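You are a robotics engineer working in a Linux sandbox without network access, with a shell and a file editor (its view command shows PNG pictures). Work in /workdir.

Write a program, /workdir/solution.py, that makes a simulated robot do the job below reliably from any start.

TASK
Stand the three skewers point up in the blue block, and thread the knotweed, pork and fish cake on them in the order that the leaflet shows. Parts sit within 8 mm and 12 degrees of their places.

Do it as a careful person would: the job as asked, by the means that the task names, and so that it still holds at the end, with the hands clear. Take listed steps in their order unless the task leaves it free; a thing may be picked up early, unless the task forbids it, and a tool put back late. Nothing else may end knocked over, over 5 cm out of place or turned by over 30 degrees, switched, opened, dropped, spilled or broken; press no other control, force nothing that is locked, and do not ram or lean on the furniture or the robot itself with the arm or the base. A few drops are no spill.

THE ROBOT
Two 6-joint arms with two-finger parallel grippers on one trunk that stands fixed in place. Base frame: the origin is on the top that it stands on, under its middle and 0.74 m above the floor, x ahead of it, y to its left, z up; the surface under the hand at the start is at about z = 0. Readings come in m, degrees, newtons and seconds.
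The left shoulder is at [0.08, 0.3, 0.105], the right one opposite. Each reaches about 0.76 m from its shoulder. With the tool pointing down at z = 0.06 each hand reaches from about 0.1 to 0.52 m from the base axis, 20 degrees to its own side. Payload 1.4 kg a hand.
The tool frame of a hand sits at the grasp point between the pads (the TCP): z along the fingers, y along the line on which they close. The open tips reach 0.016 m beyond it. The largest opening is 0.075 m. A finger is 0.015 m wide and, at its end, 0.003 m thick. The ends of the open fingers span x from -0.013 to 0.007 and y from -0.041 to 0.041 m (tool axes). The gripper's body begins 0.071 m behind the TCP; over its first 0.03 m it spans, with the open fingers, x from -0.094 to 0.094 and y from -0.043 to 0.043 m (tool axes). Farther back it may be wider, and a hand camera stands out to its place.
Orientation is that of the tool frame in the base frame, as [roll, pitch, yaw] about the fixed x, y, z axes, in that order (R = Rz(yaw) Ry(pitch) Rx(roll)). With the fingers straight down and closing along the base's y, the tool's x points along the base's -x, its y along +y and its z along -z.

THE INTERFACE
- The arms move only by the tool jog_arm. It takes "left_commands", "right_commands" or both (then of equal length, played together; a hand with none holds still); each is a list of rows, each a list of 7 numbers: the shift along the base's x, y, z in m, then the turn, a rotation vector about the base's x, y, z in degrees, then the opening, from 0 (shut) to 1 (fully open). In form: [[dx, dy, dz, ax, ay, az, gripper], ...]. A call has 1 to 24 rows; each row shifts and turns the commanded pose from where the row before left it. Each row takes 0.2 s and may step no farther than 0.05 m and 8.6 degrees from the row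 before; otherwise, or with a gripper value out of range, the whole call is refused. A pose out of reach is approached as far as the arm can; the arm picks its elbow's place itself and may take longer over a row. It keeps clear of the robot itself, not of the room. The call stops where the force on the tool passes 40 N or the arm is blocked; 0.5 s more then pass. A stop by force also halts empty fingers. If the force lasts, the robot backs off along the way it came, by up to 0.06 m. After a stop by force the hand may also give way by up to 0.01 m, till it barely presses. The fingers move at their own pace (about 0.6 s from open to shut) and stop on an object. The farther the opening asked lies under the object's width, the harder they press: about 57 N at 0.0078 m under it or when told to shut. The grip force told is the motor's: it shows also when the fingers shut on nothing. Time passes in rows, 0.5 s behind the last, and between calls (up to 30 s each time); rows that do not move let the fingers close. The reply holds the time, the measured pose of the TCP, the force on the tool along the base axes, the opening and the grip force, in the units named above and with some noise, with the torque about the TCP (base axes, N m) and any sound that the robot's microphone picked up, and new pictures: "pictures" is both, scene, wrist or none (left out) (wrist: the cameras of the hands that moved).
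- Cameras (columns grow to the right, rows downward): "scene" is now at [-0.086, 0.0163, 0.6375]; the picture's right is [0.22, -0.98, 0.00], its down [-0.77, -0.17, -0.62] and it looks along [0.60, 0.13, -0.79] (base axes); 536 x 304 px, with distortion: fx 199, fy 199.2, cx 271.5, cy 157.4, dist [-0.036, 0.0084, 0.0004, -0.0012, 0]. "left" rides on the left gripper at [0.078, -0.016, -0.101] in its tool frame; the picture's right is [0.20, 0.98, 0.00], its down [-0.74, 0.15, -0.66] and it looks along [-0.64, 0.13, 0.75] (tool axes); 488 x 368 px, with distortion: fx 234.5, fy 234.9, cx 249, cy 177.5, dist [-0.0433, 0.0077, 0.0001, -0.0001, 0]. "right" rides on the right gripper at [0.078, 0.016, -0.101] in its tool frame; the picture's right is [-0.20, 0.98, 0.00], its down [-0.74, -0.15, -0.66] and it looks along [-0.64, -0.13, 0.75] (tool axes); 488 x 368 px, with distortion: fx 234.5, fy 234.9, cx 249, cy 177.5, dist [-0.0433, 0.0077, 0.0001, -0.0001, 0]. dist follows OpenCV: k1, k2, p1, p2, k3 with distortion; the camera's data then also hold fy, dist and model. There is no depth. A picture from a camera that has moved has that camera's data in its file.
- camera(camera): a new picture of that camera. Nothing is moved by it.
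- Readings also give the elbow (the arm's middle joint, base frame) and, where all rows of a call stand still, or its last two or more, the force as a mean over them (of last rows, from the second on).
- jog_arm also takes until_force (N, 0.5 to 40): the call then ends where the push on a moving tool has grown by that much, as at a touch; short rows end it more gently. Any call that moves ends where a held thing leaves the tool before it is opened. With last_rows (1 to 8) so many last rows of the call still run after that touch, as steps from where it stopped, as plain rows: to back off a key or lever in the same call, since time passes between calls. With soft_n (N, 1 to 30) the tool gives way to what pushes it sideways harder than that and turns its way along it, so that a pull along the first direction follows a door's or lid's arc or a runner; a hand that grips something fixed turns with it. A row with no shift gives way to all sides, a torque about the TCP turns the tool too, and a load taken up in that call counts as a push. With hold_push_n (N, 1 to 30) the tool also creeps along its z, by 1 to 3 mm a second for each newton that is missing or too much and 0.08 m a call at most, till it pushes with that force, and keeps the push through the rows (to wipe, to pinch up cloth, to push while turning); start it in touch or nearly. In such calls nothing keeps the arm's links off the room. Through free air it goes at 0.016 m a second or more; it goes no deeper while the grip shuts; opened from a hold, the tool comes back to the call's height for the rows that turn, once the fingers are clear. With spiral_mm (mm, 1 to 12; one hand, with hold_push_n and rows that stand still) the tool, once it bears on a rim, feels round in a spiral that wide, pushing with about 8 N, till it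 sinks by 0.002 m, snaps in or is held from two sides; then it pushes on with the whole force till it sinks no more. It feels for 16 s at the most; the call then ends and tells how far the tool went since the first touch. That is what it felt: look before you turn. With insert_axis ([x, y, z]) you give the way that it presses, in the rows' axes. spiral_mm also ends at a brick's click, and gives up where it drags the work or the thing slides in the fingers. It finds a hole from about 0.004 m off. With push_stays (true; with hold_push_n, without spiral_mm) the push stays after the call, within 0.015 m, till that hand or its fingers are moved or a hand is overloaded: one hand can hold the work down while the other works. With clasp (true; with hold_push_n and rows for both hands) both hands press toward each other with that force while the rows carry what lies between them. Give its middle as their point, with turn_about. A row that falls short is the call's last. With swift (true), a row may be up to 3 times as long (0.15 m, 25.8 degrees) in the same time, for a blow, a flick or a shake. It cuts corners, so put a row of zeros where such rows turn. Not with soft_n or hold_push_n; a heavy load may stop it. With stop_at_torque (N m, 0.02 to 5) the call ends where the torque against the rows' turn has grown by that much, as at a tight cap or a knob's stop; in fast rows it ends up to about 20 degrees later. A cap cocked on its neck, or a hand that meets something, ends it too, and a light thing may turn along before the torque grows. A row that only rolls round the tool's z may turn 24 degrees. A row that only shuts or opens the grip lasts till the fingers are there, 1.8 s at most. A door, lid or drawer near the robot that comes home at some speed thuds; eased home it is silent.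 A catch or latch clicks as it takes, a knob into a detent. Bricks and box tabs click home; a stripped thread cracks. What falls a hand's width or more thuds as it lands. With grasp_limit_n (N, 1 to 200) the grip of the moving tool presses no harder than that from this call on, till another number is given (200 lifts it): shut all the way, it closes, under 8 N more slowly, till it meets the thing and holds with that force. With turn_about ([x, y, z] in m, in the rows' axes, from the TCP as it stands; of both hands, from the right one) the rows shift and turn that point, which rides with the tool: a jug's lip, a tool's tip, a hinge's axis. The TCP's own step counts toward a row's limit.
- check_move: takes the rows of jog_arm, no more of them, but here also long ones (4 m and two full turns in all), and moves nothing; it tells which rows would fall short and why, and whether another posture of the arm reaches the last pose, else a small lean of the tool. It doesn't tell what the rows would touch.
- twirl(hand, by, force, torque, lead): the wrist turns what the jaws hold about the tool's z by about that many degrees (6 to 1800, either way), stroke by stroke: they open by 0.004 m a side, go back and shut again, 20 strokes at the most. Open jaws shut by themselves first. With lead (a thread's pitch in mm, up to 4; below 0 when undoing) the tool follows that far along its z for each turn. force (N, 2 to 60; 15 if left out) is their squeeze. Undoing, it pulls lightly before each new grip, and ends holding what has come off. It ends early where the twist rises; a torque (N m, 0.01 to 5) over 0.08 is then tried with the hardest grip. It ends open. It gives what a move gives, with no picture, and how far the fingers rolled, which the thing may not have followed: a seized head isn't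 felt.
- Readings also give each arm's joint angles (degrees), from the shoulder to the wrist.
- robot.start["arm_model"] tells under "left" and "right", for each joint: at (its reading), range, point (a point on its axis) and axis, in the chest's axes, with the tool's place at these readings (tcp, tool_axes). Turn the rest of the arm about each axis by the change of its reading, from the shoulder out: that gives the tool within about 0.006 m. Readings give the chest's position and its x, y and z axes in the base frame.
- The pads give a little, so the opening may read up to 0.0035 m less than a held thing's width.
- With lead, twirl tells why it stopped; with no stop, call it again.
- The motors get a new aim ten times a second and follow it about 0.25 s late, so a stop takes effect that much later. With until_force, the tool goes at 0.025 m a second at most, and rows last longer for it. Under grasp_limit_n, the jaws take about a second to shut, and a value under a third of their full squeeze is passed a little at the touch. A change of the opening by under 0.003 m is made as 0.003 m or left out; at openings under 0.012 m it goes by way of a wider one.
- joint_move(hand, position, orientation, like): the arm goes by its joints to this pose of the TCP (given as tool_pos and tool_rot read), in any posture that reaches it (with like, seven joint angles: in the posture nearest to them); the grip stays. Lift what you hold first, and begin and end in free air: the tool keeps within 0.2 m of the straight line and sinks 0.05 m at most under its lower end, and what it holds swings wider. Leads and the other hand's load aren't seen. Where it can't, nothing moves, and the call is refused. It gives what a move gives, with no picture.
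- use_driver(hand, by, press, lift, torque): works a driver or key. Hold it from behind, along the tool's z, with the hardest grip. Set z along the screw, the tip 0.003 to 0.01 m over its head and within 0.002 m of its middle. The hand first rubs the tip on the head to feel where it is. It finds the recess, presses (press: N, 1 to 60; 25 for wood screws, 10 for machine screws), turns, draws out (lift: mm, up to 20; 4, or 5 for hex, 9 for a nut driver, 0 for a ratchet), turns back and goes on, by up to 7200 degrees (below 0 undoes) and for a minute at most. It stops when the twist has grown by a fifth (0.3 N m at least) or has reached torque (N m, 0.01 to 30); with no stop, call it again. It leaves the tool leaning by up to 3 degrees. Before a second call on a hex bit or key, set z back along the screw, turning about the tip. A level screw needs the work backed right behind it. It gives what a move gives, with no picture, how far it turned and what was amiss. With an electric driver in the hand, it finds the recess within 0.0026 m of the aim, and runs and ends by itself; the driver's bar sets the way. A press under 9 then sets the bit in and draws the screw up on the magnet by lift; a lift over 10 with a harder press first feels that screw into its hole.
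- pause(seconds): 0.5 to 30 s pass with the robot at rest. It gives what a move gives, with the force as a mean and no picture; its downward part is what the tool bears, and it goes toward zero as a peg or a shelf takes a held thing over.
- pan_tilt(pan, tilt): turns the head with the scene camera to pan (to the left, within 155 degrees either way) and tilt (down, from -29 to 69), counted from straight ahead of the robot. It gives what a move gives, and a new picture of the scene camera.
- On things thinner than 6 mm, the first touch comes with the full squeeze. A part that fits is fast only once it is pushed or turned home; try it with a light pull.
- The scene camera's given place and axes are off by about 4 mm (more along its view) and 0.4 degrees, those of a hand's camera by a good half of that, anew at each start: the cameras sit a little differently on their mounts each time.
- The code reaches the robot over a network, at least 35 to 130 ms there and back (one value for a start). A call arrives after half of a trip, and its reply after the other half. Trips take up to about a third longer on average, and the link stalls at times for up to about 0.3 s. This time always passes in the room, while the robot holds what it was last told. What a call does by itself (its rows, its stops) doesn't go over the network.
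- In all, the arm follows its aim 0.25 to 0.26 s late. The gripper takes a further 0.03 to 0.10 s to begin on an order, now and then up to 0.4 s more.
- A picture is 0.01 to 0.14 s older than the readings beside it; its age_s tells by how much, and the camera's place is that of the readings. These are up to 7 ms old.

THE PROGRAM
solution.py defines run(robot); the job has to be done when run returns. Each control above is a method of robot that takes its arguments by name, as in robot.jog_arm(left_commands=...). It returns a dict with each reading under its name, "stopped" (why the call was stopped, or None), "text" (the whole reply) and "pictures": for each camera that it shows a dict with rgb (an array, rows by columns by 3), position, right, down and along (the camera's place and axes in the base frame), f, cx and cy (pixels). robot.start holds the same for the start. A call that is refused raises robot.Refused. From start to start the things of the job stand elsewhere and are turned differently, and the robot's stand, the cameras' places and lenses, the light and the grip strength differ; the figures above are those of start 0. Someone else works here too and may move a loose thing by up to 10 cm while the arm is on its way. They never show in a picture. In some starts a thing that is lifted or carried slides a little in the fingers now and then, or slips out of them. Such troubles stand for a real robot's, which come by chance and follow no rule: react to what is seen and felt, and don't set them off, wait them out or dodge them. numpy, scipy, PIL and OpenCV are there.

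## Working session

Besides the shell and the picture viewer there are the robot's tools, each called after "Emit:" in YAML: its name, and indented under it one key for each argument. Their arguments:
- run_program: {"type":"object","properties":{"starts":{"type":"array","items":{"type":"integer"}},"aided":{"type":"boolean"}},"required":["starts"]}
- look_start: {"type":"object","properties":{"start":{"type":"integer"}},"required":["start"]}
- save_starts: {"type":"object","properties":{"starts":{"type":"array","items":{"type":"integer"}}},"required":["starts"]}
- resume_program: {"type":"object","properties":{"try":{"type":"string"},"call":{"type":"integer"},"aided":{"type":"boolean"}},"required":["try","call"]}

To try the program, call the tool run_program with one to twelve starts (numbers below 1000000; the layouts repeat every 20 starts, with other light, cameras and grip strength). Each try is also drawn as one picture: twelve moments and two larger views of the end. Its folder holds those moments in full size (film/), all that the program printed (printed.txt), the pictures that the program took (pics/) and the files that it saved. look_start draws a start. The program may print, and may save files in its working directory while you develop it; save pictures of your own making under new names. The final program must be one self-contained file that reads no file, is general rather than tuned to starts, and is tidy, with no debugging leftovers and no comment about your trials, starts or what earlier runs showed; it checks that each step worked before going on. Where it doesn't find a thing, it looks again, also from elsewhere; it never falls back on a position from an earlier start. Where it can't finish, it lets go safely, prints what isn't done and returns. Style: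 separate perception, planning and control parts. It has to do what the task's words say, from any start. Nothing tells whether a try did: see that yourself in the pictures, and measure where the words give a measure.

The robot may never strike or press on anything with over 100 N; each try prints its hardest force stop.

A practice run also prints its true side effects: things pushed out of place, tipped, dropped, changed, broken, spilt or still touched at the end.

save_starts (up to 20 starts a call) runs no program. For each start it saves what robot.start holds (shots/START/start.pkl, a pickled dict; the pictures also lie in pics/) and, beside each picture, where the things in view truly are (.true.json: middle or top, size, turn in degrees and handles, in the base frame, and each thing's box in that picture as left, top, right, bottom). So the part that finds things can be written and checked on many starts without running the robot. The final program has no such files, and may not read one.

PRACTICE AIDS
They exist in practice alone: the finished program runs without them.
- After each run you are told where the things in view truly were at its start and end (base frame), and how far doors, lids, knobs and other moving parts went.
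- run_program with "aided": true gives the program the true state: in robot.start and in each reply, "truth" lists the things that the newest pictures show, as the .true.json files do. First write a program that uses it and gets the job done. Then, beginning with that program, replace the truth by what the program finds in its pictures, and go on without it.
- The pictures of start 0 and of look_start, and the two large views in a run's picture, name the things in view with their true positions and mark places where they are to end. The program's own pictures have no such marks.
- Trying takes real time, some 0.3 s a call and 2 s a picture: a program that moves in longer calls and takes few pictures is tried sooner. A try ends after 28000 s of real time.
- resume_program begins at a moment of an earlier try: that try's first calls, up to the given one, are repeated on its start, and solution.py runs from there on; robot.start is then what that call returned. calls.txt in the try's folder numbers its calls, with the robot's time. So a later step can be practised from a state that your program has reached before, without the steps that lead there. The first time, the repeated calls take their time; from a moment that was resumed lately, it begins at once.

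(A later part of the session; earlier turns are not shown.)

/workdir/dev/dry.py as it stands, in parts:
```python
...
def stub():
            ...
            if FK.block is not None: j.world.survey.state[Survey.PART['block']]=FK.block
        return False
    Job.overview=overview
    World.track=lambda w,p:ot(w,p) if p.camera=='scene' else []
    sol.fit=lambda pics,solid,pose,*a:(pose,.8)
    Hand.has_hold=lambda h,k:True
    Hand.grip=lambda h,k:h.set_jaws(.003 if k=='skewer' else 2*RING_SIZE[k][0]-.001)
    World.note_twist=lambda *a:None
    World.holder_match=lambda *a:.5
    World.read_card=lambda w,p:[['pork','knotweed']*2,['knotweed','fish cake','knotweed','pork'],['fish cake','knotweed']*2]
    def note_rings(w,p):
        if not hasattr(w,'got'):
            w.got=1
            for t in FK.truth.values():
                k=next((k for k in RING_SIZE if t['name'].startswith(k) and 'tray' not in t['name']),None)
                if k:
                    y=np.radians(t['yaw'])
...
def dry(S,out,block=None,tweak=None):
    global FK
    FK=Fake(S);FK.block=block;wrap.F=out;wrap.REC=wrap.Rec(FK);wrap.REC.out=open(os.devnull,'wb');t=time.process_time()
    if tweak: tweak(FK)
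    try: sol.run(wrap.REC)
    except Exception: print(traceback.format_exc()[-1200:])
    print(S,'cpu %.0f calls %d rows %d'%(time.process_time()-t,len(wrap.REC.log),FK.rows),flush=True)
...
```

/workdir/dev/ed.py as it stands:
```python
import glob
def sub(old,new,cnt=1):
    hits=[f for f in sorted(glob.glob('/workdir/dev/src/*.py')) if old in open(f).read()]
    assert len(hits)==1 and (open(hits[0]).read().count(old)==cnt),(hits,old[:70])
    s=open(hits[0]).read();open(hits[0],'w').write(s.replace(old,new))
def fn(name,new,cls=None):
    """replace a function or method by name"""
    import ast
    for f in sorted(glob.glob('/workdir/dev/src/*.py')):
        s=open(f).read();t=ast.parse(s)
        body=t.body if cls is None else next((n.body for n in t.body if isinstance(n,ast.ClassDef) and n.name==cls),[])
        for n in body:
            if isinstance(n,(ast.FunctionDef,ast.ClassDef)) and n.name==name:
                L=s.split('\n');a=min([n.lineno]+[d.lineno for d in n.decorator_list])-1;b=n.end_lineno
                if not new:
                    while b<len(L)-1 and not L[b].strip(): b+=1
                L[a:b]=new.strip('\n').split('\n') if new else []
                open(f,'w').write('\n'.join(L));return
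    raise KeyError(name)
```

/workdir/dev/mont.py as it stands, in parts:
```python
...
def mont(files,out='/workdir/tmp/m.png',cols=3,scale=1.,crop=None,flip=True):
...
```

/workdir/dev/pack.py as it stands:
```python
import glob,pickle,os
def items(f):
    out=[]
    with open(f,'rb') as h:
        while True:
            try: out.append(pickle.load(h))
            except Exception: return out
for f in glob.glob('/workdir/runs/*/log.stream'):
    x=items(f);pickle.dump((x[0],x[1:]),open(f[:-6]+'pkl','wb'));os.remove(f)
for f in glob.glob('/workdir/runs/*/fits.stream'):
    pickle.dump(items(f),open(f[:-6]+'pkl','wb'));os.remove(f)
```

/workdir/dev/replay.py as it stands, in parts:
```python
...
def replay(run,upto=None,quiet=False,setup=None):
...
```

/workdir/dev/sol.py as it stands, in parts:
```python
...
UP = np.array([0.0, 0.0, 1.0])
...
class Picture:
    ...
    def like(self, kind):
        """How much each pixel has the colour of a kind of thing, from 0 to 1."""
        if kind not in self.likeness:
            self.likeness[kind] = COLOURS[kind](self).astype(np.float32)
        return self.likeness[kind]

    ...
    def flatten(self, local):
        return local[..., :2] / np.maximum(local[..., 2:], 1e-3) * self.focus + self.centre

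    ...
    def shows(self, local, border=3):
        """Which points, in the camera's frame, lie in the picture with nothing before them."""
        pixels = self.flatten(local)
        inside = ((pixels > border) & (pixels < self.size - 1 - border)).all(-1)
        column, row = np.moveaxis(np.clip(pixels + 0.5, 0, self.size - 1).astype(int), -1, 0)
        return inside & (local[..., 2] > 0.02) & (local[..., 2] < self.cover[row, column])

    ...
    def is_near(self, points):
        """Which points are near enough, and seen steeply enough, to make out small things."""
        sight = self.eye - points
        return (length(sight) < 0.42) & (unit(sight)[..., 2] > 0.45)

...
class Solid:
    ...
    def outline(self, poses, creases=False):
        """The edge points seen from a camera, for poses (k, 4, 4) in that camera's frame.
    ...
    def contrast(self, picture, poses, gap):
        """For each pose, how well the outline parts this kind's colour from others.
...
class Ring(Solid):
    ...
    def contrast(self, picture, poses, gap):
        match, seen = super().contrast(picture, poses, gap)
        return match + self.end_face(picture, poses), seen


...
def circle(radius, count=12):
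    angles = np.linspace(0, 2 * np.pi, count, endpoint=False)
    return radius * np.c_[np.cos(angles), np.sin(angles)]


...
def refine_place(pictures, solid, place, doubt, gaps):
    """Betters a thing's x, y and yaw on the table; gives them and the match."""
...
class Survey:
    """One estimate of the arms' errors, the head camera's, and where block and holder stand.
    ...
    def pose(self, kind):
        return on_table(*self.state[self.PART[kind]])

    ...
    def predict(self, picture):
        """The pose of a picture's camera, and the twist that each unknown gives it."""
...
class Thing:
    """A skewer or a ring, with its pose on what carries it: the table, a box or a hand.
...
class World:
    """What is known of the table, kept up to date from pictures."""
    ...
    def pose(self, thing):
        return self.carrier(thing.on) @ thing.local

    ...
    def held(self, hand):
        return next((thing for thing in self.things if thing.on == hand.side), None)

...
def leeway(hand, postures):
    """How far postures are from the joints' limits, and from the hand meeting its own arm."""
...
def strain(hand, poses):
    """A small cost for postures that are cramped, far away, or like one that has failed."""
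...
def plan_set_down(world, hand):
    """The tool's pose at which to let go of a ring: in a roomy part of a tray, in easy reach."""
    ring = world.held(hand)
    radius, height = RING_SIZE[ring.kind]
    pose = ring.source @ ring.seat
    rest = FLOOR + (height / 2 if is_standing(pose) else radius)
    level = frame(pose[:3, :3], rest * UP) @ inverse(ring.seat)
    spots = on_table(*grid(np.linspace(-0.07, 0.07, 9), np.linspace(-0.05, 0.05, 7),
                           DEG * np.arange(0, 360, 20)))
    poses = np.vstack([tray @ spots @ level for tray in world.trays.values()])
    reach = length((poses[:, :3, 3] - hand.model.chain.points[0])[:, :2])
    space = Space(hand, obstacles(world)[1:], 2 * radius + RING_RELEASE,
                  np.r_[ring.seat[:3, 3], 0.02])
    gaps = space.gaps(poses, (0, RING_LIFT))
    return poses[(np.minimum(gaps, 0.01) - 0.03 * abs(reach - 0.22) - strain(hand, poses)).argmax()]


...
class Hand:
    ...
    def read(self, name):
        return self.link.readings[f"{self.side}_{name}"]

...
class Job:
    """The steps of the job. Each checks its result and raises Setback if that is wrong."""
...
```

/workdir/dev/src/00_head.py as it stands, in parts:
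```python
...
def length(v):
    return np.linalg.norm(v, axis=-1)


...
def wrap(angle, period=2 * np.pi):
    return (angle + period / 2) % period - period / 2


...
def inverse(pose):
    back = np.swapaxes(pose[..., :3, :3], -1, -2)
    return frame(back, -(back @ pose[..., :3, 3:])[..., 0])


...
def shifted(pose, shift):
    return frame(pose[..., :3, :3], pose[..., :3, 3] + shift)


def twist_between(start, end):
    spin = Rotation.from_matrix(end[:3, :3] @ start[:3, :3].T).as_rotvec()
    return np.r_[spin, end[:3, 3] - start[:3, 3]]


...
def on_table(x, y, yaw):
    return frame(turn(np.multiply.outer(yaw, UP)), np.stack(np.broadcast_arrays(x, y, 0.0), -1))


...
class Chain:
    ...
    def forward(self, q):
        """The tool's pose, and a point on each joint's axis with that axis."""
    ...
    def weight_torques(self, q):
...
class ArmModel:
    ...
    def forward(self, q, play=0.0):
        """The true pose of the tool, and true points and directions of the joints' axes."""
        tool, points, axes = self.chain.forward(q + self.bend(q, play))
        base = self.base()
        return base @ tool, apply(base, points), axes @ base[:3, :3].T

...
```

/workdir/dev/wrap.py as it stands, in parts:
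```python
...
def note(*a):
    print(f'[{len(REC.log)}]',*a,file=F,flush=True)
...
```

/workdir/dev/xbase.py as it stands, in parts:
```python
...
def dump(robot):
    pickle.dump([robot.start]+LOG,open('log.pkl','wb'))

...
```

Emit:
run_program:
  starts: [24,39,21,29,30,31,32,33]
  aided: true

```text
start 24: the program ran to its end; ended at 952 s after 542 calls; force stops 0; side effects: none; picture: runs/024_start24/film.png
truly, at the start (base frame, m): blue skewer block middle [0.234, -0.12, 0.02], turned 170.0 degrees; bamboo skewer middle [0.234, 0.047, 0.081], turned -97.0 degrees; bamboo skewer middle [0.284, 0.041, 0.081], turned -97.0 degrees; bamboo skewer middle [0.334, 0.035, 0.081], turned -97.0 degrees; pork roll middle [0.228, -0.298, 0.012], turned -90.0 degrees; knotweed ring middle [0.228, 0.267, 0.013], turned -90.0 degrees; pork roll middle [0.228, -0.35, 0.012], turned -90.0 degrees; knotweed ring middle [0.252, 0.213, 0.01], turned -7.0 degrees; knotweed ring middle [0.247, 0.156, 0.01], turned -52.0 degrees; fish cake ring middle [0.292, -0.298, 0.012], turned -90.0 degrees; knotweed ring middle [0.292, 0.267, 0.013], turned -90.0 degrees; fish cake ring middle [0.292, -0.35, 0.012], turned -90.0 degrees; knotweed ring middle [0.292, 0.215, 0.013], turned -90.0 degrees; fish cake ring middle [0.292, -0.402, 0.012], turned -90.0 degrees; knotweed ring middle [0.292, 0.163, 0.013], turned -90.0 degrees; pork roll tray middle [0.26, -0.35, 0.009], turned -90.0 degrees
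truly, at the end (base frame, m): blue skewer block middle [0.234, -0.12, 0.02], turned 170.0 degrees; bamboo skewer middle [0.295, -0.131, 0.084], turned 167.0 degrees; bamboo skewer middle [0.234, -0.12, 0.084], turned 170.0 degrees; pork roll middle [0.172, -0.112, 0.051], turned 47.0 degrees; knotweed ring middle [0.233, -0.119, 0.098], turned 144.0 degrees; pork roll middle [0.173, -0.11, 0.097], turned 46.0 degrees; knotweed ring middle [0.293, -0.132, 0.12], turned 77.0 degrees; knotweed ring middle [0.171, -0.112, 0.12], turned 47.0 degrees; fish cake ring middle [0.295, -0.129, 0.097], turned -25.0 degrees; pork roll middle [0.234, -0.119, 0.121], turned 83.0 degrees; fish cake ring middle [0.233, -0.119, 0.075], turned -29.0 degrees; knotweed ring middle [0.233, -0.119, 0.052], turned -166.0 degrees; pork roll tray middle [0.26, -0.35, 0.009], turned -90.0 degrees; knotweed ring tray middle [0.26, 0.215, 0.009], turned -90.0 degrees; skewer holder middle [0.285, 0.038, 0.013], turned -98.0 degrees; skewer leaflet middle [0.497, -0.073, 0.133], turned -90.0 degrees
[542] Done.
wall 1590 sim 1340 cpu 140 calls 542 pics 174 MB 283

start 39: the program ran to its end; ended at 890 s after 539 calls; force stops 0; side effects: none; picture: runs/024_start39/film.png
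truly, at the start (base frame, m): blue skewer block middle [0.269, 0.021, 0.02], turned -163.0 degrees; bamboo skewer middle [0.253, 0.22, 0.081], turned -90.0 degrees; bamboo skewer middle [0.303, 0.22, 0.081], turned -90.0 degrees; bamboo skewer middle [0.353, 0.22, 0.081], turned -90.0 degrees; pork roll middle [0.278, -0.148, 0.012], turned -90.0 degrees; knotweed ring middle [0.278, 0.417, 0.013], turned -90.0 degrees; pork roll middle [0.294, -0.194, 0.012], turned -161.0 degrees; knotweed ring middle [0.311, 0.356, 0.01], turned -65.0 degrees; knotweed ring middle [0.272, 0.324, 0.01], turned -4.0 degrees; fish cake ring middle [0.342, -0.148, 0.012], turned -90.0 degrees; knotweed ring middle [0.342, 0.417, 0.013], turned -90.0 degrees; pork roll middle [0.278, -0.252, 0.012], turned -90.0 degrees; fish cake ring middle [0.342, -0.2, 0.012], turned -90.0 degrees; knotweed ring middle [0.36, 0.348, 0.01], turned -74.0 degrees; fish cake ring middle [0.342, -0.252, 0.012], turned -90.0 degrees; knotweed ring middle [0.342, 0.313, 0.013], turned -90.0 degrees
truly, at the end (base frame, m): blue skewer block middle [0.269, 0.021, 0.02], turned -163.0 degrees; bamboo skewer middle [0.21, 0.003, 0.084], turned -159.0 degrees; bamboo skewer middle [0.27, 0.021, 0.084], turned -165.0 degrees; bamboo skewer middle [0.329, 0.04, 0.084], turned -163.0 degrees; pork roll middle [0.329, 0.039, 0.097], turned -15.0 degrees; pork roll middle [0.328, 0.041, 0.051], turned 150.0 degrees; knotweed ring middle [0.272, 0.022, 0.098], turned 74.0 degrees; knotweed ring middle [0.209, 0.005, 0.12], turned 54.0 degrees; fish cake ring middle [0.21, 0.003, 0.051], turned -106.0 degrees; pork roll middle [0.27, 0.02, 0.121], turned 24.0 degrees; fish cake ring middle [0.211, 0.003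, 0.097], turned 0.0 degrees; knotweed ring middle [0.329, 0.04, 0.12], turned 100.0 degrees; fish cake ring middle [0.27, 0.023, 0.075], turned -9.0 degrees; knotweed ring tray middle [0.31, 0.365, 0.009], turned -90.0 degrees; pork roll tray middle [0.31, -0.2, 0.009], turned -90.0 degrees; skewer holder middle [0.305, 0.221, 0.013], turned -90.0 degrees
[539] Done.
wall 1510 sim 1294 cpu 122 calls 539 pics 172 MB 270

start 21: the program ran to its end; ended at 974 s after 583 calls; force stops 0; side effects: none; picture: runs/024_start21/film.png
truly, at the start (base frame, m): blue skewer block middle [0.354, 0.057, 0.02], turned -99.0 degrees; bamboo skewer middle [0.267, 0.207, 0.081], turned -91.0 degrees; bamboo skewer middle [0.317, 0.206, 0.081], turned -91.0 degrees; bamboo skewer middle [0.367, 0.206, 0.081], turned -91.0 degrees; pork roll middle [0.278, -0.148, 0.012], turned -90.0 degrees; pork roll middle [0.278, -0.2, 0.012], turned -90.0 degrees; knotweed ring middle [0.299, 0.395, 0.01], turned 70.0 degrees; knotweed ring middle [0.267, 0.361, 0.01], turned 87.0 degrees; fish cake ring middle [0.342, -0.148, 0.012], turned -90.0 degrees; knotweed ring middle [0.34, 0.429, 0.013], turned -96.0 degrees; pork roll middle [0.278, -0.252, 0.012], turned -90.0 degrees; fish cake ring middle [0.342, -0.2, 0.012], turned -90.0 degrees; knotweed ring middle [0.334, 0.377, 0.013], turned -96.0 degrees; fish cake ring middle [0.342, -0.252, 0.012], turned -90.0 degrees; knotweed ring middle [0.343, 0.328, 0.01], turned 67.0 degrees; skewer holder middle [0.319, 0.206, 0.013], turned -91.0 degrees
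truly, at the end (base frame, m): blue skewer block middle [0.354, 0.057, 0.02], turned -99.0 degrees; bamboo skewer middle [0.354, 0.058, 0.084], turned -98.0 degrees; bamboo skewer middle [0.363, 0.119, 0.084], turned -98.0 degrees; pork roll middle [0.365, 0.118, 0.051], turned -8.0 degrees; pork roll middle [0.364, 0.119, 0.097], turned -11.0 degrees; knotweed ring middle [0.343, -0.005, 0.12], turned 154.0 degrees; fish cake ring middle [0.355, 0.058, 0.075], turned 0.0 degrees; pork roll middle [0.354, 0.058, 0.121], turned -112.0 degrees; fish cake ring middle [0.342, -0.003, 0.051], turned -45.0 degrees; fish cake ring middle [0.344, -0.004, 0.097], turned 12.0 degrees; knotweed ring middle [0.366, 0.118, 0.12], turned -146.0 degrees; knotweed ring tray middle [0.302, 0.381, 0.009], turned -96.0 degrees; pork roll tray middle [0.31, -0.2, 0.009], turned -90.0 degrees; skewer holder middle [0.319, 0.206, 0.013], turned -91.0 degrees
[550] Setback: the holder is not where it was.
[583] Done.
wall 1636 sim 1398 cpu 131 calls 583 pics 191 MB 278

start 29: the program ran to its end; ended at 1082 s after 674 calls; force stops 0; side effects: none; picture: runs/024_start29/film.png
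truly, at the start (base frame, m): blue skewer block middle [0.207, -0.006, 0.02], turned -137.0 degrees; bamboo skewer middle [0.199, 0.135, 0.081], turned -86.0 degrees; bamboo skewer middle [0.249, 0.139, 0.081], turned -86.0 degrees; bamboo skewer middle [0.299, 0.143, 0.081], turned -86.0 degrees; pork roll middle [0.228, -0.198, 0.012], turned -90.0 degrees; knotweed ring middle [0.228, 0.367, 0.013], turned -90.0 degrees; pork roll middle [0.228, -0.25, 0.012], turned -90.0 degrees; knotweed ring middle [0.228, 0.315, 0.013], turned -90.0 degrees; knotweed ring middle [0.228, 0.263, 0.013], turned -90.0 degrees; fish cake ring middle [0.292, -0.198, 0.012], turned -90.0 degrees; knotweed ring middle [0.292, 0.367, 0.013], turned -90.0 degrees; pork roll middle [0.23, -0.312, 0.012], turned -102.0 degrees; fish cake ring middle [0.276, -0.257, 0.012], turned 17.0 degrees; knotweed ring middle [0.292, 0.315, 0.013], turned -90.0 degrees; fish cake ring middle [0.292, -0.302, 0.012], turned -90.0 degrees; knotweed ring middle [0.27, 0.282, 0.01], turned 144.0 degrees
truly, at the end (base frame, m): blue skewer block middle [0.207, -0.006, 0.02], turned -137.0 degrees; bamboo skewer middle [0.164, -0.049, 0.084], turned -137.0 degrees; bamboo skewer middle [0.207, -0.006, 0.084], turned -137.0 degrees; bamboo skewer middle [0.253, 0.036, 0.084], turned -141.0 degrees; pork roll middle [0.252, 0.037, 0.051], turned -125.0 degrees; knotweed ring middle [0.205, -0.005, 0.098], turned 128.0 degrees; pork roll middle [0.252, 0.037, 0.097], turned 3.0 degrees; fish cake ring middle [0.164, -0.048, 0.051], turned 13.0 degrees; knotweed ring middle [0.164, -0.049, 0.12], turned 159.0 degrees; pork roll middle [0.207, -0.006, 0.121], turned 41.0 degrees; fish cake ring middle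 [0.164, -0.051, 0.097], turned 123.0 degrees; fish cake ring middle [0.207, -0.004, 0.075], turned 56.0 degrees; knotweed ring middle [0.252, 0.038, 0.12], turned 60.0 degrees; knotweed ring tray middle [0.26, 0.315, 0.009], turned -90.0 degrees; pork roll tray middle [0.26, -0.25, 0.009], turned -90.0 degrees; skewer holder middle [0.251, 0.138, 0.013], turned -85.0 degrees
[674] Done.
wall 1931 sim 1655 cpu 158 calls 674 pics 222 MB 283

start 30: the program ran to its end; ended at 891 s after 552 calls; force stops 0; side effects: none; picture: runs/024_start30/film.png
truly, at the start (base frame, m): blue skewer block middle [0.256, -0.003, 0.02], turned -12.0 degrees; bamboo skewer middle [0.271, 0.114, 0.081], turned -75.0 degrees; bamboo skewer middle [0.319, 0.126, 0.081], turned -75.0 degrees; bamboo skewer middle [0.367, 0.139, 0.081], turned -75.0 degrees; pork roll middle [0.278, -0.198, 0.012], turned -90.0 degrees; knotweed ring middle [0.278, 0.367, 0.013], turned -90.0 degrees; pork roll middle [0.278, -0.25, 0.012], turned -90.0 degrees; knotweed ring middle [0.278, 0.315, 0.013], turned -90.0 degrees; knotweed ring middle [0.278, 0.263, 0.013], turned -90.0 degrees; fish cake ring middle [0.342, -0.198, 0.012], turned -90.0 degrees; knotweed ring middle [0.342, 0.367, 0.013], turned -90.0 degrees; pork roll middle [0.278, -0.302, 0.012], turned -90.0 degrees; fish cake ring middle [0.329, -0.245, 0.012], turned 103.0 degrees; knotweed ring middle [0.342, 0.315, 0.013], turned -90.0 degrees; fish cake ring middle [0.342, -0.302, 0.012], turned -90.0 degrees; knotweed ring middle [0.342, 0.263, 0.013], turned -90.0 degrees
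truly, at the end (base frame, m): blue skewer block middle [0.256, -0.003, 0.02], turned -12.0 degrees; bamboo skewer middle [0.317, -0.015, 0.084], turned -7.0 degrees; bamboo skewer middle [0.256, -0.003, 0.084], turned 168.0 degrees; pork roll middle [0.194, 0.01, 0.051], turned -102.0 degrees; knotweed ring middle [0.316, -0.017, 0.12], turned 162.0 degrees; pork roll middle [0.193, 0.011, 0.097], turned 3.0 degrees; fish cake ring middle [0.316, -0.016, 0.051], turned -89.0 degrees; knotweed ring middle [0.195, 0.01, 0.12], turned 160.0 degrees; pork roll middle [0.257, -0.002, 0.121], turned 1.0 degrees; fish cake ring middle [0.255, -0.003, 0.075], turned 160.0 degrees; knotweed ring middle [0.315, -0.015, 0.074], turned -154.0 degrees; fish cake ring middle [0.317, -0.015, 0.097], turned -32.0 degrees; knotweed ring tray middle [0.31, 0.315, 0.009], turned -90.0 degrees; pork roll tray middle [0.31, -0.25, 0.009], turned -90.0 degrees; skewer holder middle [0.32, 0.13, 0.013], turned -76.0 degrees
[552] Done.
wall 1519 sim 1297 cpu 125 calls 552 pics 182 MB 281

start 31: the program ran to its end; ended at 1128 s after 674 calls; force stops 0; side effects: none; picture: runs/024_start31/film.png
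truly, at the start (base frame, m): blue skewer block middle [0.319, -0.066, 0.02], turned -137.0 degrees; bamboo skewer middle [0.295, 0.112, 0.081], turned -86.0 degrees; bamboo skewer middle [0.345, 0.115, 0.081], turned -86.0 degrees; bamboo skewer middle [0.395, 0.118, 0.081], turned -86.0 degrees; pork roll middle [0.278, -0.248, 0.012], turned -90.0 degrees; knotweed ring middle [0.276, 0.318, 0.013], turned -91.0 degrees; pork roll middle [0.278, -0.3, 0.012], turned -90.0 degrees; knotweed ring middle [0.276, 0.266, 0.013], turned -91.0 degrees; knotweed ring middle [0.355, 0.225, 0.01], turned -123.0 degrees; fish cake ring middle [0.342, -0.248, 0.012], turned -90.0 degrees; knotweed ring middle [0.34, 0.317, 0.013], turned -91.0 degrees; pork roll middle [0.278, -0.352, 0.012], turned -90.0 degrees; fish cake ring middle [0.342, -0.3, 0.012], turned -90.0 degrees; knotweed ring middle [0.268, 0.229, 0.01], turned 166.0 degrees; fish cake ring middle [0.353, -0.361, 0.012], turned 116.0 degrees; knotweed ring middle [0.309, 0.216, 0.01], turned 143.0 degrees
truly, at the end (base frame, m): blue skewer block middle [0.243, -0.111, 0.02], turned -137.0 degrees; bamboo skewer middle [0.198, -0.153, 0.084], turned -137.0 degrees; bamboo skewer middle [0.288, -0.069, 0.084], turned -135.0 degrees; bamboo skewer middle [0.242, -0.11, 0.084], turned -137.0 degrees; pork roll middle [0.288, -0.07, 0.097], turned -35.0 degrees; knotweed ring middle [0.198, -0.153, 0.074], turned 134.0 degrees; pork roll middle [0.287, -0.068, 0.051], turned -79.0 degrees; knotweed ring middle [0.24, -0.11, 0.052], turned 135.0 degrees; knotweed ring middle [0.241, -0.111, 0.098], turned 116.0 degrees; fish cake ring middle [0.241, -0.11, 0.075], turned 12.0 degrees; knotweed ring middle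 [0.289, -0.069, 0.074], turned 179.0 degrees; pork roll middle [0.242, -0.111, 0.121], turned -15.0 degrees; fish cake ring middle [0.197, -0.153, 0.097], turned -73.0 degrees; knotweed ring middle [0.29, -0.068, 0.12], turned 95.0 degrees; fish cake ring middle [0.197, -0.155, 0.051], turned 144.0 degrees; knotweed ring middle [0.198, -0.152, 0.12], turned 115.0 degrees
[15] Setback: the block or the holder is not where it was.
[216] Setback: the block is not where it was.
[226] Setback: the block is not where it was.
[236] Setback: the block is not where it was.
[674] Done.
wall 1900 sim 1648 cpu 148 calls 674 pics 212 MB 297

start 32: the program ran to its end; ended at 944 s after 573 calls; force stops 0; side effects: none; picture: runs/024_start32/film.png
truly, at the start (base frame, m): blue skewer block middle [0.271, -0.018, 0.02], turned -54.0 degrees; bamboo skewer middle [0.225, 0.162, 0.081], turned -100.0 degrees; bamboo skewer middle [0.275, 0.153, 0.081], turned -100.0 degrees; bamboo skewer middle [0.324, 0.144, 0.081], turned -100.0 degrees; pork roll middle [0.228, -0.198, 0.012], turned -90.0 degrees; knotweed ring middle [0.228, 0.367, 0.013], turned -90.0 degrees; pork roll middle [0.228, -0.25, 0.012], turned -90.0 degrees; knotweed ring middle [0.228, 0.315, 0.013], turned -90.0 degrees; knotweed ring middle [0.228, 0.263, 0.013], turned -90.0 degrees; fish cake ring middle [0.292, -0.198, 0.012], turned -90.0 degrees; knotweed ring middle [0.292, 0.367, 0.013], turned -90.0 degrees; pork roll middle [0.228, -0.302, 0.012], turned -90.0 degrees; fish cake ring middle [0.292, -0.25, 0.012], turned -90.0 degrees; knotweed ring middle [0.292, 0.315, 0.013], turned -90.0 degrees; fish cake ring middle [0.294, -0.315, 0.012], turned -14.0 degrees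; knotweed ring middle [0.292, 0.263, 0.013], turned -90.0 degrees
truly, at the end (base frame, m): blue skewer block middle [0.271, -0.018, 0.02], turned -54.0 degrees; bamboo skewer middle [0.307, -0.068, 0.084], turned -51.0 degrees; bamboo skewer middle [0.271, -0.018, 0.084], turned -53.0 degrees; pork roll middle [0.23, 0.033, 0.097], turned -97.0 degrees; knotweed ring middle [0.229, 0.03, 0.12], turned 94.0 degrees; pork roll middle [0.233, 0.032, 0.051], turned -92.0 degrees; knotweed ring middle [0.307, -0.067, 0.12], turned -92.0 degrees; fish cake ring middle [0.27, -0.017, 0.075], turned -40.0 degrees; pork roll middle [0.27, -0.018, 0.121], turned 33.0 degrees; fish cake ring middle [0.307, -0.068, 0.051], turned -75.0 degrees; knotweed ring middle [0.306, -0.069, 0.074], turned 173.0 degrees; fish cake ring middle [0.307, -0.067, 0.097], turned 110.0 degrees; knotweed ring tray middle [0.26, 0.315, 0.009], turned -90.0 degrees; pork roll tray middle [0.26, -0.25, 0.009], turned -90.0 degrees; skewer holder middle [0.277, 0.152, 0.013], turned -100.0 degrees; skewer leaflet middle [0.497, 0.005, 0.133], turned -85.0 degrees
[202] Setback: the fingers have lost their load.
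[573] Done.
wall 1568 sim 1334 cpu 135 calls 573 pics 181 MB 282

start 33: the program ran to its end; ended at 1016 s after 616 calls; force stops 0; side effects: none; picture: runs/024_start33/film.png
truly, at the start (base frame, m): blue skewer block middle [0.322, -0.018, 0.02], turned 90.0 degrees; bamboo skewer middle [0.267, 0.151, 0.081], turned -91.0 degrees; bamboo skewer middle [0.317, 0.151, 0.081], turned -91.0 degrees; bamboo skewer middle [0.367, 0.151, 0.081], turned -91.0 degrees; pork roll middle [0.262, -0.208, 0.012], turned -89.0 degrees; knotweed ring middle [0.278, 0.367, 0.013], turned -90.0 degrees; pork roll middle [0.3, -0.253, 0.012], turned -104.0 degrees; knotweed ring middle [0.267, 0.284, 0.01], turned -52.0 degrees; knotweed ring middle [0.307, 0.266, 0.01], turned -128.0 degrees; fish cake ring middle [0.326, -0.206, 0.012], turned -89.0 degrees; knotweed ring middle [0.342, 0.367, 0.013], turned -90.0 degrees; pork roll middle [0.295, -0.319, 0.012], turned -108.0 degrees; fish cake ring middle [0.352, -0.245, 0.012], turned -34.0 degrees; knotweed ring middle [0.342, 0.315, 0.013], turned -90.0 degrees; fish cake ring middle [0.346, -0.315, 0.012], turned -118.0 degrees; knotweed ring middle [0.351, 0.264, 0.01], turned 91.0 degrees
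truly, at the end (base frame, m): blue skewer block middle [0.322, -0.018, 0.02], turned 90.0 degrees; bamboo skewer middle [0.322, -0.08, 0.084], turned -90.0 degrees; bamboo skewer middle [0.319, -0.019, 0.084], turned -90.0 degrees; bamboo skewer middle [0.319, 0.044, 0.084], turned -90.0 degrees; pork roll middle [0.318, 0.046, 0.097], turned -22.0 degrees; pork roll middle [0.319, 0.044, 0.051], turned -53.0 degrees; knotweed ring middle [0.318, -0.019, 0.098], turned 128.0 degrees; knotweed ring middle [0.323, -0.078, 0.12], turned 128.0 degrees; fish cake ring middle [0.321, -0.079, 0.097], turned -96.0 degrees; pork roll middle [0.318, -0.021, 0.121], turned 18.0 degrees; fish cake ring middle [0.32, -0.018, 0.075], turned -2.0 degrees; knotweed ring middle [0.32, -0.019, 0.052], turned 177.0 degrees; fish cake ring middle [0.321, -0.078, 0.051], turned -79.0 degrees; knotweed ring middle [0.315, 0.042, 0.12], turned 68.0 degrees; knotweed ring tray middle [0.31, 0.315, 0.009], turned -90.0 degrees; pork roll tray middle [0.295, -0.259, 0.009], turned -89.0 degrees
[616] Done.
wall 1753 sim 1503 cpu 141 calls 616 pics 200 MB 279
```

```bash
cd /workdir; python3 dev/pack.py >/dev/null; cat tmp/d0.txt tmp/d1.txt | grep -v -E "cpu|Done\.$" | cut -c1-170 | awk '/^==/{h=$0;next}{print h" "$0}' | head -60; cat tmp/d0.txt tmp/d1.txt | grep -c cpu
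```

```text
== 10,0.157,-0.003,-11 [299] Setback: the pork cannot be threaded as it is held.
== 10,0.157,-0.003,-11 [325] Setback: the pork cannot be threaded as it is held.
== 10,0.157,-0.003,-11 [404] Setback: a piece of pork is missing.
== 10,0.157,-0.003,-11 [404] Giving up: a step has failed too often.
== 10,0.157,-0.003,-11 [405] Not done: 0 skewers are not in the block; not threaded: pork, knotweed, knotweed, pork, fish cake, knotweed
== 14,0.159,0.018,33 [152] Setback: the skewer needs another grip.
59
```

```bash
cd /workdir; awk -F'[][]' '$2>=195 && $2<=260' runs/024_start31/notes.txt | cut -c1-170 | head -50; echo; awk -F'[][]' '$2>=535 && $2<=560' runs/024_start21/notes.txt | cut -c1-170; echo; awk -F'[][]' '$2>=190 && $2<=225' runs/024_start32/notes.txt | cut -c1-170; grep -h -E "STOP|grasped 0.02[3-9]" runs/024*/notes.txt | cut -c1-110
```

```text
[196]   stand m 0.74 tip [-53.    0.1 155.9]
[202]   grasped 0.003 53.0
[204]   holder m 0.75
[206]   holder m 0.78
[210] TEXT right hand out of reach, approached as far as the arm can: row 19 (row 19: the arm would meet the other arm; short by 0.015 m and 2.0 degrees)
[211] TEXT right hand out of reach, approached as far as the arm can: row 1 (row 1: the arm would meet the other arm; short by 0.02 m and 3.0 degrees)
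[212] TEXT right hand out of reach, approached as far as the arm can: row 1 (row 1: the arm would meet the other arm; short by 0.007 m and 6.0 degrees)
[213] TEXT right hand out of reach, approached as far as the arm can: row 1 (row 1: the arm would meet the other arm; short by 0.007 m and 6.0 degrees)
[214]   watcher [ 219.3 -250.6  113.7] tilt 71 az -63 dist 198 worker tilt 25 az -67 down to 118
[216]   astray right ['block']
[216] PRINT Setback: the block is not where it was.
[216] TAKE STOCK
[224]   watcher [ 211.8 -270.8  119.5] tilt 75 az -73 dist 210 worker tilt 25 az -67 down to 118
[226]   astray right ['block']
[226] PRINT Setback: the block is not where it was.
[226] TAKE STOCK
[234]   watcher [ 211.  -259.   121.2] tilt 77 az -63 dist 212 worker tilt 25 az -67 down to 118
[236]   astray right ['block']
[236] PRINT Setback: the block is not where it was.
[236] TAKE STOCK
[243]   watcher [ 215.  -305.7  114.7] tilt 26 az 14 dist 244 worker tilt 25 az -67 down to 118
[245]   held skewer m 0.62 tool [41.9 -1.3 96.3] ang -26.1 block [-59.4  -1.2  71.7] lean [-0.  -0.7] spin 0.4 F [0.0, 0.3, 0.4] op 0.003 52.8
[245]   twist to -0.3
[251]   held skewer m 0.59 tool [41.9 -1.8 99.4] ang -25.3 block [-62.7  -0.6  44.9] lean [0.3 0.8] spin 0.1 F [0.3, -0.6, 0.0] op 0.003 53.1
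[257]   held skewer m 0.60 tool [42.1 -1.5 98.5] ang -25.8 block [-61.4   0.   45.3] lean [-0.2 -0.4] spin 0.0 F [0.1, 0.8, -1.3] op 0.003 52.8
[260]   held skewer m 0.50 tool [ 42.1  -2.7 100.9] ang -24.8 block [-62.7  -1.3  26. ] lean [0.3 0.1] spin 0.2 F [1.4, -6.4, 2.3] op 0.003 53.1

[541]   grasped 0.0162 6.5
[547]   watcher [379.7  54.2 272.9] tilt 75 az 173 dist 223 worker tilt 90 az -159 down to 120
[550]   astray right ['holder']
[550] PRINT Setback: the holder is not where it was.
[550] TAKE STOCK
[556]   watcher [450.5  80.9 185.8] tilt 69 az 102 dist 176 worker tilt 90 az -153 down to 120
[559]   held knotweed m 0.64 tool [0.1 1.9 9.6] ang -92.6 block [ 63.5  -0.4 177. ] lean [ 0.5 -2.1]  F [0.7, 0.4, 0.5] op 0.0162 6.3
[559]   stand m 0.55 tip [ 61.8  -0.4 158.6]

[196]   grasped 0.0262 0.8
[197] STOP stopped in row 7 (right hand): the held thing left the tool; the commanded pose is now the measured one
[202] PRINT Setback: the fingers have lost their load.
[202] TAKE STOCK
[216]   rings kS229,258:86 kS293,258:85 kS229,310:83 kS292,363:83 kS292,311:83 kS228,362:77 pS232,-254:85 fS297,-318:64 fS295,-202:60 fS294,-255:55 pS229,-203:85 pS232,-3
[216] PICK right pork [ 231.8 -254.2   12. ] tilt 30 az 72 rating 0.0168 open 0.039 m 0.85
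[225]   grasped 0.0231 1.4
[252]   grasped 0.0245 1.2
[458]   grasped 0.0238 1.5
[518]   grasped 0.0262 0.7
[213]   grasped 0.0238 1.0
[215] STOP stopped in row 17 (right hand): the held thing left the tool; the commanded pose is now the measure
[221] STOP stopped in row 24 (right hand): the held thing left the tool; the commanded pose is now the measure
[388]   grasped 0.0257 0.9
[494] STOP stopped in row 4 (right hand): the held thing left the tool; the commanded pose is now the measured
[494]   grasped 0.0241 1.2
[203] STOP stopped in row 4 (left hand): it sank and bears again, or is held from two sides; the commanded pos
[288] STOP stopped in row 4 (left hand): it sank and bears again, or is held from two sides; the commanded pos
[370]   grasped 0.0235 2.6
[549]   grasped 0.0241 1.2
[623]   grasped 0.0236 3.8
[204]   grasped 0.0238 0.8
[385] STOP stopped in row 3 (right hand): the held thing left the tool; the commanded pose is now the measured
[385]   grasped 0.0231 1.9
[502] STOP stopped in row 2 (right hand): the held thing left the tool; the commanded pose is now the measured
[502]   grasped 0.0231 1.8
[342]   grasped 0.0262 0.7
[343] STOP stopped in row 3 (right hand): the held thing left the tool; the commanded pose is now the measured
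[553]   grasped 0.0235 3.5
[618]   grasped 0.0235 3.0
[196]   grasped 0.0262 0.8
[197] STOP stopped in row 7 (right hand): the held thing left the tool; the commanded pose is now the measured
[225]   grasped 0.0231 1.4
[401] STOP stopped in row 4 (right hand): the held thing left the tool; the commanded pose is now the measured
[401]   grasped 0.024 11.7
[523] STOP stopped in row 5 (right hand): the held thing left the tool; the commanded pose is now the measured
[523]   grasped 0.024 1.8
[313]   grasped 0.0244 1.8
[508]   grasped 0.0267 1.0
[566]   grasped 0.0239 1.8
[567] STOP stopped in row 1 (right hand): the held thing left the tool; the commanded pose is now the measured
[181] STOP stopped in row 4 (left hand): it sank and bears again, or is held from two sides; the commanded pos
[257]   grasped 0.0236 4.0
[430] STOP stopped in row 2 (right hand): the held thing left the tool; the commanded pose is now the measured
[430]   grasped 0.0233 2.2
[483]   grasped 0.0234 2.8
```

```bash
cd /workdir; cat dev/full.py | head -30; cat dev/pv.py | head -30
```

```text
"""full.py run call... : whole pictures"""
import sys,pickle,glob,cv2,numpy as np
sys.path.insert(0,'/workdir/dev')
from mont import mont
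ims=[]
for arg in sys.argv[1:]:
    if '_' in arg: s,L=pickle.load(open(glob.glob(f'/workdir/runs/{arg}')[0]+'/log.pkl','rb'));run=arg;continue
    a,_,b=arg.partition('-')
    for i in range(int(a),int(b or a)+1):
        for c,d in L[i-1][2].get('pictures',{}).items():
            im=d['rgb'][...,::-1]
            if c!='scene': im=im[::-1,::-1]
            im=im.copy();cv2.putText(im,f'{run[-2:]} {i} {c}',(3,18),0,.7,(0,255,255),2);ims.append(im)
mont(ims,'/workdir/tmp/m.png',4,.8)
"""pv.py run call... : hand pictures of a run near the fingers, flipped; prints truth"""
import sys,pickle,glob,cv2,numpy as np
sys.path.insert(0,'/workdir/dev')
from mont import mont
ims=[]
for arg in sys.argv[1:]:
    if '_' in arg: s,L=pickle.load(open(glob.glob(f'/workdir/runs/{arg}')[0]+'/log.pkl','rb'));run=arg;continue
    a,_,b=arg.partition('-')
    for i in range(int(a),int(b or a)+1):
        for c,d in L[i-1][2].get('pictures',{}).items():
            im=d['rgb'][...,::-1]
            if c!='scene': im=im[::-1,::-1][110:,70:420]
            im=im.copy();cv2.putText(im,f'{run[-2:]} {i} {c}',(3,14),0,.5,(0,255,255),1);ims.append(im)
mont(ims,'/workdir/tmp/m.png',4,1.1)
```

```bash
cd /workdir; cat > tmp/t2.py <<'EOF'
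import sys;sys.path.insert(0,'/workdir/dev')
import replay,wrap,os,cv2,numpy as np
from mont import mont
wrap.FITS=open(os.devnull,'wb')
ims=[]
def setup(wrap,sol):
    old=sol.is_elsewhere
    def f(p,solid,place):
        r=old(p,solid,place)
        if r and p.camera!='scene':
            T=sol.on_table(*place);(m,),(s,)=solid.contrast(p,T[None],2)
            other,better=sol.refine_place([p],solid,place,[0.015,0.015,5*sol.DEG],(8,6,4,3,2))
            print(len(wrap.REC.log),solid.kind,'match %.2f seen %.2f better %.2f'%(m,s,better),(other-place)*[1000,1000,57],'near',p.is_near(T[:3,3]))
            im=np.clip(p.rgb,0,255).astype(np.uint8)[...,::-1].copy();im[p.cover<9]=im[p.cover<9]*.8
            for TT,c in ((T,(0,255,255)),(sol.on_table(*other),(0,0,255))):
                k,n,local,*_=solid.outline((sol.inverse(p.pose)@TT)[None])
                for u in p.flatten(local[p.shows(local)]): cv2.circle(im,tuple(u.round().astype(int)),1,c,-1)
            ims.append(im);ims.append(cv2.cvtColor((p.like(solid.kind)*255).astype(np.uint8),8))
        return r
    sol.is_elsewhere=f
replay.replay(sys.argv[1],int(sys.argv[2]),quiet=True,setup=setup)
mont(ims[-8:],'/workdir/tmp/m.png',4,.8)
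EOF
cd tmp; OPENBLAS_NUM_THREADS=1 python3 t2.py 024_start31 240
```

```text
12 block match 0.03 seen 0.91 better 0.30 [-30.2  -3.8   0.5] near True
15 block match 0.02 seen 0.87 better 0.22 [-45.5 -19.6   0.4] near True
216 block match 0.01 seen 0.96 better 0.32 [-10.7  -3.3   1.9] near True
226 block match 0.03 seen 0.91 better 0.28 [-15.1 -17.8   2.3] near True
236 block match 0.03 seen 0.89 better 0.34 [-10.9 -17.    0.6] near True
236 holder match -0.15 seen 0.40 better 0.27 [-28.1 -66.8   4. ] near False
end
```

View /workdir/tmp/m.png

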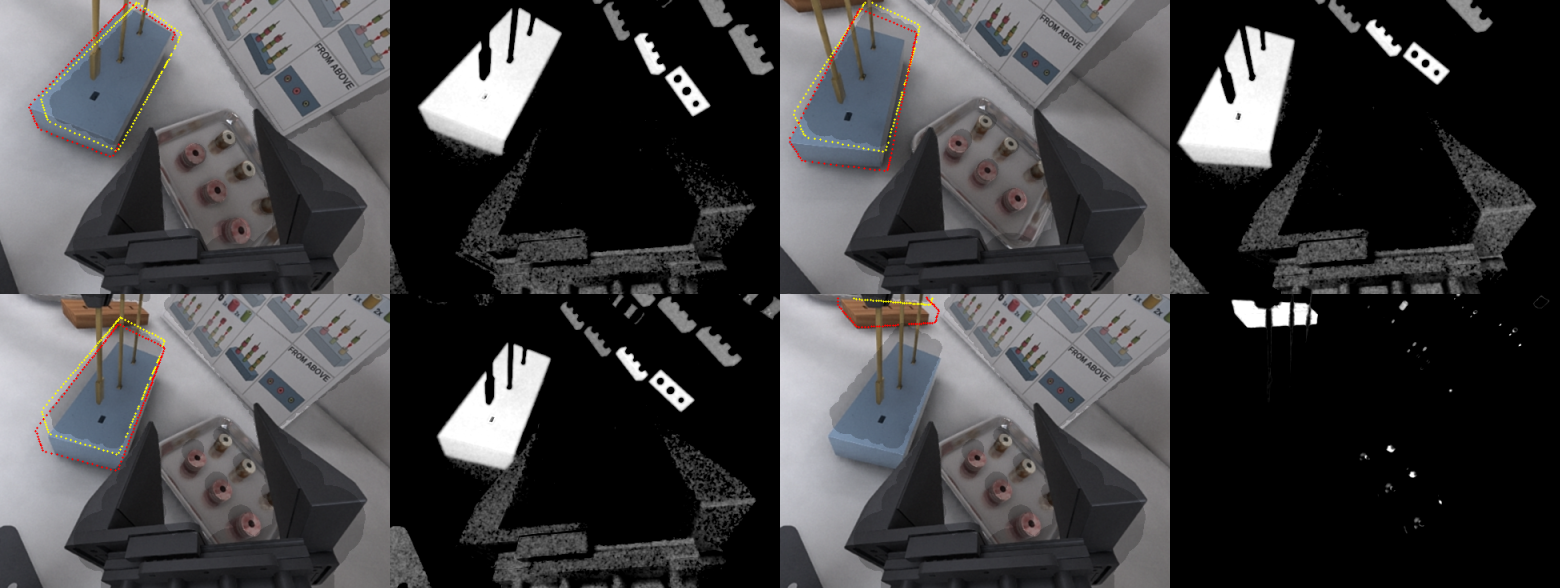

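```bash
cd /workdir; cat > tmp/t3.py <<'EOF'
import sys;sys.path.insert(0,'/workdir/dev')
import replay,wrap,os,cv2,numpy as np
wrap.FITS=open(os.devnull,'wb')
def setup(wrap,sol):
    old=sol.Survey.add
    def f(s,p,h):
        pred=s.predict(p)[0]
        r=old(s,p,h)
        n=len(wrap.REC.log)
        if p.posture is not None and p.camera==sys.argv[3] and (r or n>int(sys.argv[4])):
            q=p.posture[0];m=s.models[p.camera];hand=wrap.JOB.hands[p.camera]
            print(n,r,'q',np.degrees(q),'coarse',np.array(hand.read('joint angles'))[[0,1,3,4,5,6]],'tq',m.chain.weight_torques(q),'lee %.3f'%sol.leeway(hand,q[None])[0],'F',hand.read('wrist_force'),hand.read('ft_torque'))
            if r:
                T=s.pose('block');pose,mm=sol.fit([p],sol.BOXES['block'],T,p.pose,[.06,.06,.06,.008,.008,.008],(10,8,7,6,5,4,3,3,2,2,2,1.5,1.5,1.5))
                true=T@sol.inverse(pose)@p.pose;tw=sol.twist_between(p.pose,true);ax=m.forward(q)[2]
                print('    m %.2f'%mm,'rot',np.degrees(tw[:3]),'shift',tw[3:]*1000,'about axes',np.degrees(ax@tw[:3]))
        return r
    sol.Survey.add=f
job,fk=replay.replay(sys.argv[1],int(sys.argv[2]),quiet=True,setup=setup)
print(np.degrees(job.hands['right'].model.chain.limits.T))
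EOF
cd tmp; OPENBLAS_NUM_THREADS=1 python3 t3.py 024_start31 246 right 200
```

```text
216 ['block'] q [-45.5 -19.1 157.5  55.2  19.7  43. ] coarse [-45.3 -19.1 157.5  54.9  19.7  43.3] tq [ 0.   1.3  4.1 -0.1  0.5  0. ] lee 0.051 F [1.2, 0.5, 0.0] [-0.03, 0.02, -0.02]
    m 0.50 rot [-1.9 -3.2 -2.7] shift [-7.5  8.9  7.3] about axes [-2.7 -3.6 -3.6 -3.6 -1.3 -2.5]
226 ['block'] q [-59.2 -22.8 161.8  61.1  16.1  39.3] coarse [-59.1 -22.8 161.9  60.8  16.   39.6] tq [ 0.   0.7  4.  -0.2  0.5  0. ] lee 0.034 F [-1.6, 0.0, 1.0] [-0.07, 0.05, -0.01]
    m 0.42 rot [ 2.  -3.5 -3.7] shift [-7.3  6.4  9.1] about axes [-3.7 -0.1 -0.1 -0.1 -4.8  0.6]
236 ['block'] q [-53.2 -12.  158.3  64.7  14.8  28.8] coarse [-53.1 -12.1 158.3  64.6  14.8  29. ] tq [ 0.   1.6  3.4 -0.3  0.4  0. ] lee 0.034 F [0.9, 1.1, -0.3] [-0.03, -0.03, -0.02]
    m 0.42 rot [ 2.1 -2.2 -0.9] shift [-5.5  7.1  9.2] about axes [-0.9  0.4  0.4  0.4 -3.1  0.3]
245 [] q [-18.2 -16.3 122.1  77.2  64.2 -31.5] coarse [-18.1 -16.2 122.   77.2  64.2 -31.4] tq [0.  2.8 5.2 0.1 0.2 0. ] lee 0.026 F [2.4, -2.6, 1.9] [0.0, -0.04, 0.02]
end
[[-148.  -88.    2.  -88.    2. -118.]
 [ 173.  118.  175.   88.  178.  118.]]
```

```bash
cd /workdir; cat > dev/inno.py <<'EOF'
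"""innovation of each hand picture against posture"""
import sys;sys.path.insert(0,'/workdir/dev')
import replay,wrap,os,cv2,numpy as np,pickle
wrap.FITS=open(os.devnull,'wb');OUT=[]
def setup(wrap,sol):
    if hasattr(sol,'_i'): return
    sol._i=1;old=sol.Survey.add
    def f(s,p,h):
        pred=s.predict(p)[0];B=s.pose('block')
        r=old(s,p,h)
        if p.posture is not None:
            q=p.posture[0];m=s.models[p.camera];B2=s.pose('block')
            (ma,),(se,)=sol.BOXES['block'].contrast(p,B2[None],2)
            d=sol.twist_between(sol.inverse(B)@pred,sol.inverse(B2)@p.pose)
            OUT.append((run,len(wrap.REC.log),p.camera,q,m.chain.weight_torques(q),d,ma,se,p not in s.sights,r,p.jitter[0]>.002))
        return r
    sol.Survey.add=f
for run in sys.argv[2:]:
    replay.replay(run,quiet=True,setup=setup)
    pickle.dump(OUT,open(sys.argv[1],'wb'))
EOF
cd tmp; mkdir -p a b; (cd a; OPENBLAS_NUM_THREADS=1 python3 ../../dev/inno.py ../i0.pkl 024_start21 024_start24 024_start29 024_start30 > ../i0.txt 2>&1 &); (cd b; OPENBLAS_NUM_THREADS=1 python3 ../../dev/inno.py ../i1.pkl 024_start31 024_start32 024_start33 024_start39 > ../i1.txt 2>&1 &) ; grep -E "PICK|PRINT|PUT" dry10,0.157,-0.003,-11.txt | cut -c1-130; sleep 560
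```

```text
[42] PICK left skewer [367.5 139.4   6. ] tilt 15 az 5 rating 0.0299 open 0.026 m 1.00
[77] PICK left skewer [319.2 126.6   6. ] tilt 15 az -15 rating 0.0318 open 0.026 m 1.00
[112] PICK left skewer [270.8 113.8   6. ] tilt 65 az -5 rating 0.0460 open 0.026 m 1.00
[149] PICK left pork [ 278. -198.   12.] tilt 30 az 180 rating -0.0405 open 0.039 m 0.70
[173] PICK left knotweed [278. 263.  13.] tilt 30 az 72 rating 0.0176 open 0.03 m 0.70
[196] PICK right fish cake [ 329. -245.   12.] tilt 30 az 18 rating 0.0165 open 0.035 m 0.70
[218] PICK left knotweed [278. 367.  13.] tilt 30 az -90 rating -0.0239 open 0.03 m 0.70
[241] PICK right fish cake [ 342. -198.   12.] tilt 30 az 48 rating 0.0200 open 0.035 m 0.70
[265] PICK left knotweed [342. 263.  13.] tilt 30 az -36 rating 0.0200 open 0.03 m 0.70
[287] PICK right pork [ 278. -250.   12.] tilt 30 az -6 rating -0.1822 open 0.039 m 0.70
[294] PUT BACK
[299] PRINT Setback: the pork cannot be threaded as it is held.
[313] PICK right pork [ 278. -302.   12.] tilt 10 az 96 rating -0.1820 open 0.039 m 0.70
[320] PUT BACK
[325] PRINT Setback: the pork cannot be threaded as it is held.
[404] PRINT Setback: a piece of pork is missing.
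[404] PRINT Giving up: a step has failed too often.
[405] PRINT Not done: 0 skewers are not in the block; not threaded: pork, knotweed, knotweed, pork, fish cake, knotweed
```

```bash
cd /workdir; cat > tmp/e5.py <<'EOF'
import sys;sys.path.insert(0,'dev')
from ed import *
sub('''"""The tool's pose at which to let go of a ring: in a roomy part of a tray, in easy reach."""''','''"""The tool's pose at which to let go of a ring: in a roomy part of a tray, for both hands."""''')
sub('''    reach = length((poses[:, :3, 3] - hand.model.chain.points[0])[:, :2])
''','''    shoulders = np.array([each.model.chain.points[0] for each in world.hands.values()])
    reach = length((poses[:, None, :3, 3] - shoulders)[..., :2])
    awkward = reach.max(1) + 2 * np.maximum(0.21 - reach.min(1), 0)
''')
sub('''    return poses[(np.minimum(gaps, 0.01) - 0.03 * abs(reach - 0.22) - strain(hand, poses)).argmax()]
''','''    return poses[(np.minimum(gaps, 0.008) - 0.05 * awkward - strain(hand, poses)).argmax()]
''')
EOF
python3 tmp/e5.py
python3 - <<'EOF'
s=open('/workdir/dev/dry.py').read()
s=s.replace("""    World.holder_match=""","""    opb=Job.put_back;oso=Job.strike_off
    def put_back(j,hand):
        t=j.world.held(hand);got=[]
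        Job.strike_off=lambda j,t:(got.append(j.world.pose(t)),oso(j,t))
        try: opb(j,hand)
        finally: Job.strike_off=oso
        if t.kind!='skewer': j.world.things.append(Thing(t.kind,'table',shifted(got[0],-.001*UP),.7));wrap.note('SET DOWN',got[0][:3,3]*1000)
    Job.put_back=put_back
    World.holder_match=""")
open('/workdir/dev/dry.py','w').write(s)
EOF
cat tmp/i0.txt tmp/i1.txt; cat tmp/d0.txt tmp/d1.txt | grep -v -E "cpu|Done\.$" | cut -c1-170 | awk '/^==/{h=$0;next}{print h" "$0}' | head -60; cat tmp/d0.txt tmp/d1.txt | grep -c cpu
python3 - <<'EOF'
import cv2,json,glob,numpy as np
f=sorted(glob.glob('/workdir/runs/023_start24/pics/*_scene.png'))[-1];im=cv2.imread(f);d=json.load(open(f[:-4]+'.json'));print(f,d)
R=np.array([d['right'],d['down'],d['along']]);K=np.array([[d['f'],0,d['cx']],[0,d['fy'],d['cy']],[0,0,1]])
big=cv2.resize(im,None,fx=5,fy=5,interpolation=cv2.INTER_CUBIC)
for r,z,c in ((.065,0,(0,255,255)),(.045,0,(0,255,0)),(.025,.2,(0,0,255))):
    a=np.linspace(0,6.28,40);P=np.c_[r*np.cos(a),r*np.sin(a),0*a+z];L=(P-d['position'])@R.T
    u=cv2.projectPoints(L,np.zeros(3),np.zeros(3),K,np.array(d['dist']))[0][:,0]
    for p in u: cv2.circle(big,tuple(((p+.5)*5).astype(int)),2,c,-1)
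cv2.imwrite('/workdir/tmp/m.png',big[900:,950:1800])
EOF
```

```text
== 10,0.157,-0.003,-11 [299] Setback: the pork cannot be threaded as it is held.
== 10,0.157,-0.003,-11 [325] Setback: the pork cannot be threaded as it is held.
== 10,0.157,-0.003,-11 [404] Setback: a piece of pork is missing.
== 10,0.157,-0.003,-11 [404] Giving up: a step has failed too often.
== 10,0.157,-0.003,-11 [405] Not done: 0 skewers are not in the block; not threaded: pork, knotweed, knotweed, pork, fish cake, knotweed
== 14,0.136,0.080,33 [149] Setback: the skewer needs another grip.
== 14,0.159,0.018,33 [152] Setback: the skewer needs another grip.
== 16,0.187,0.092,66 [258] Setback: the left arm does not get to its goal.
78
/workdir/runs/023_start24/pics/481_scene.png {'position': [-0.0872, -0.0001, 0.6336], 'right': [-0.0002, -1.0, 0.0], 'down': [-0.8188, 0.0002, -0.5741], 'along': [0.5741, -0.0001, -0.8188], 'f': 246.3, 'cx': 271.5, 'cy': 157.4, 'fy': 246.5, 'dist': [-0.036, 0.0084, 0.0004, -0.0012, 0], 'model': 'radial', 'age_s': 0.02}
```

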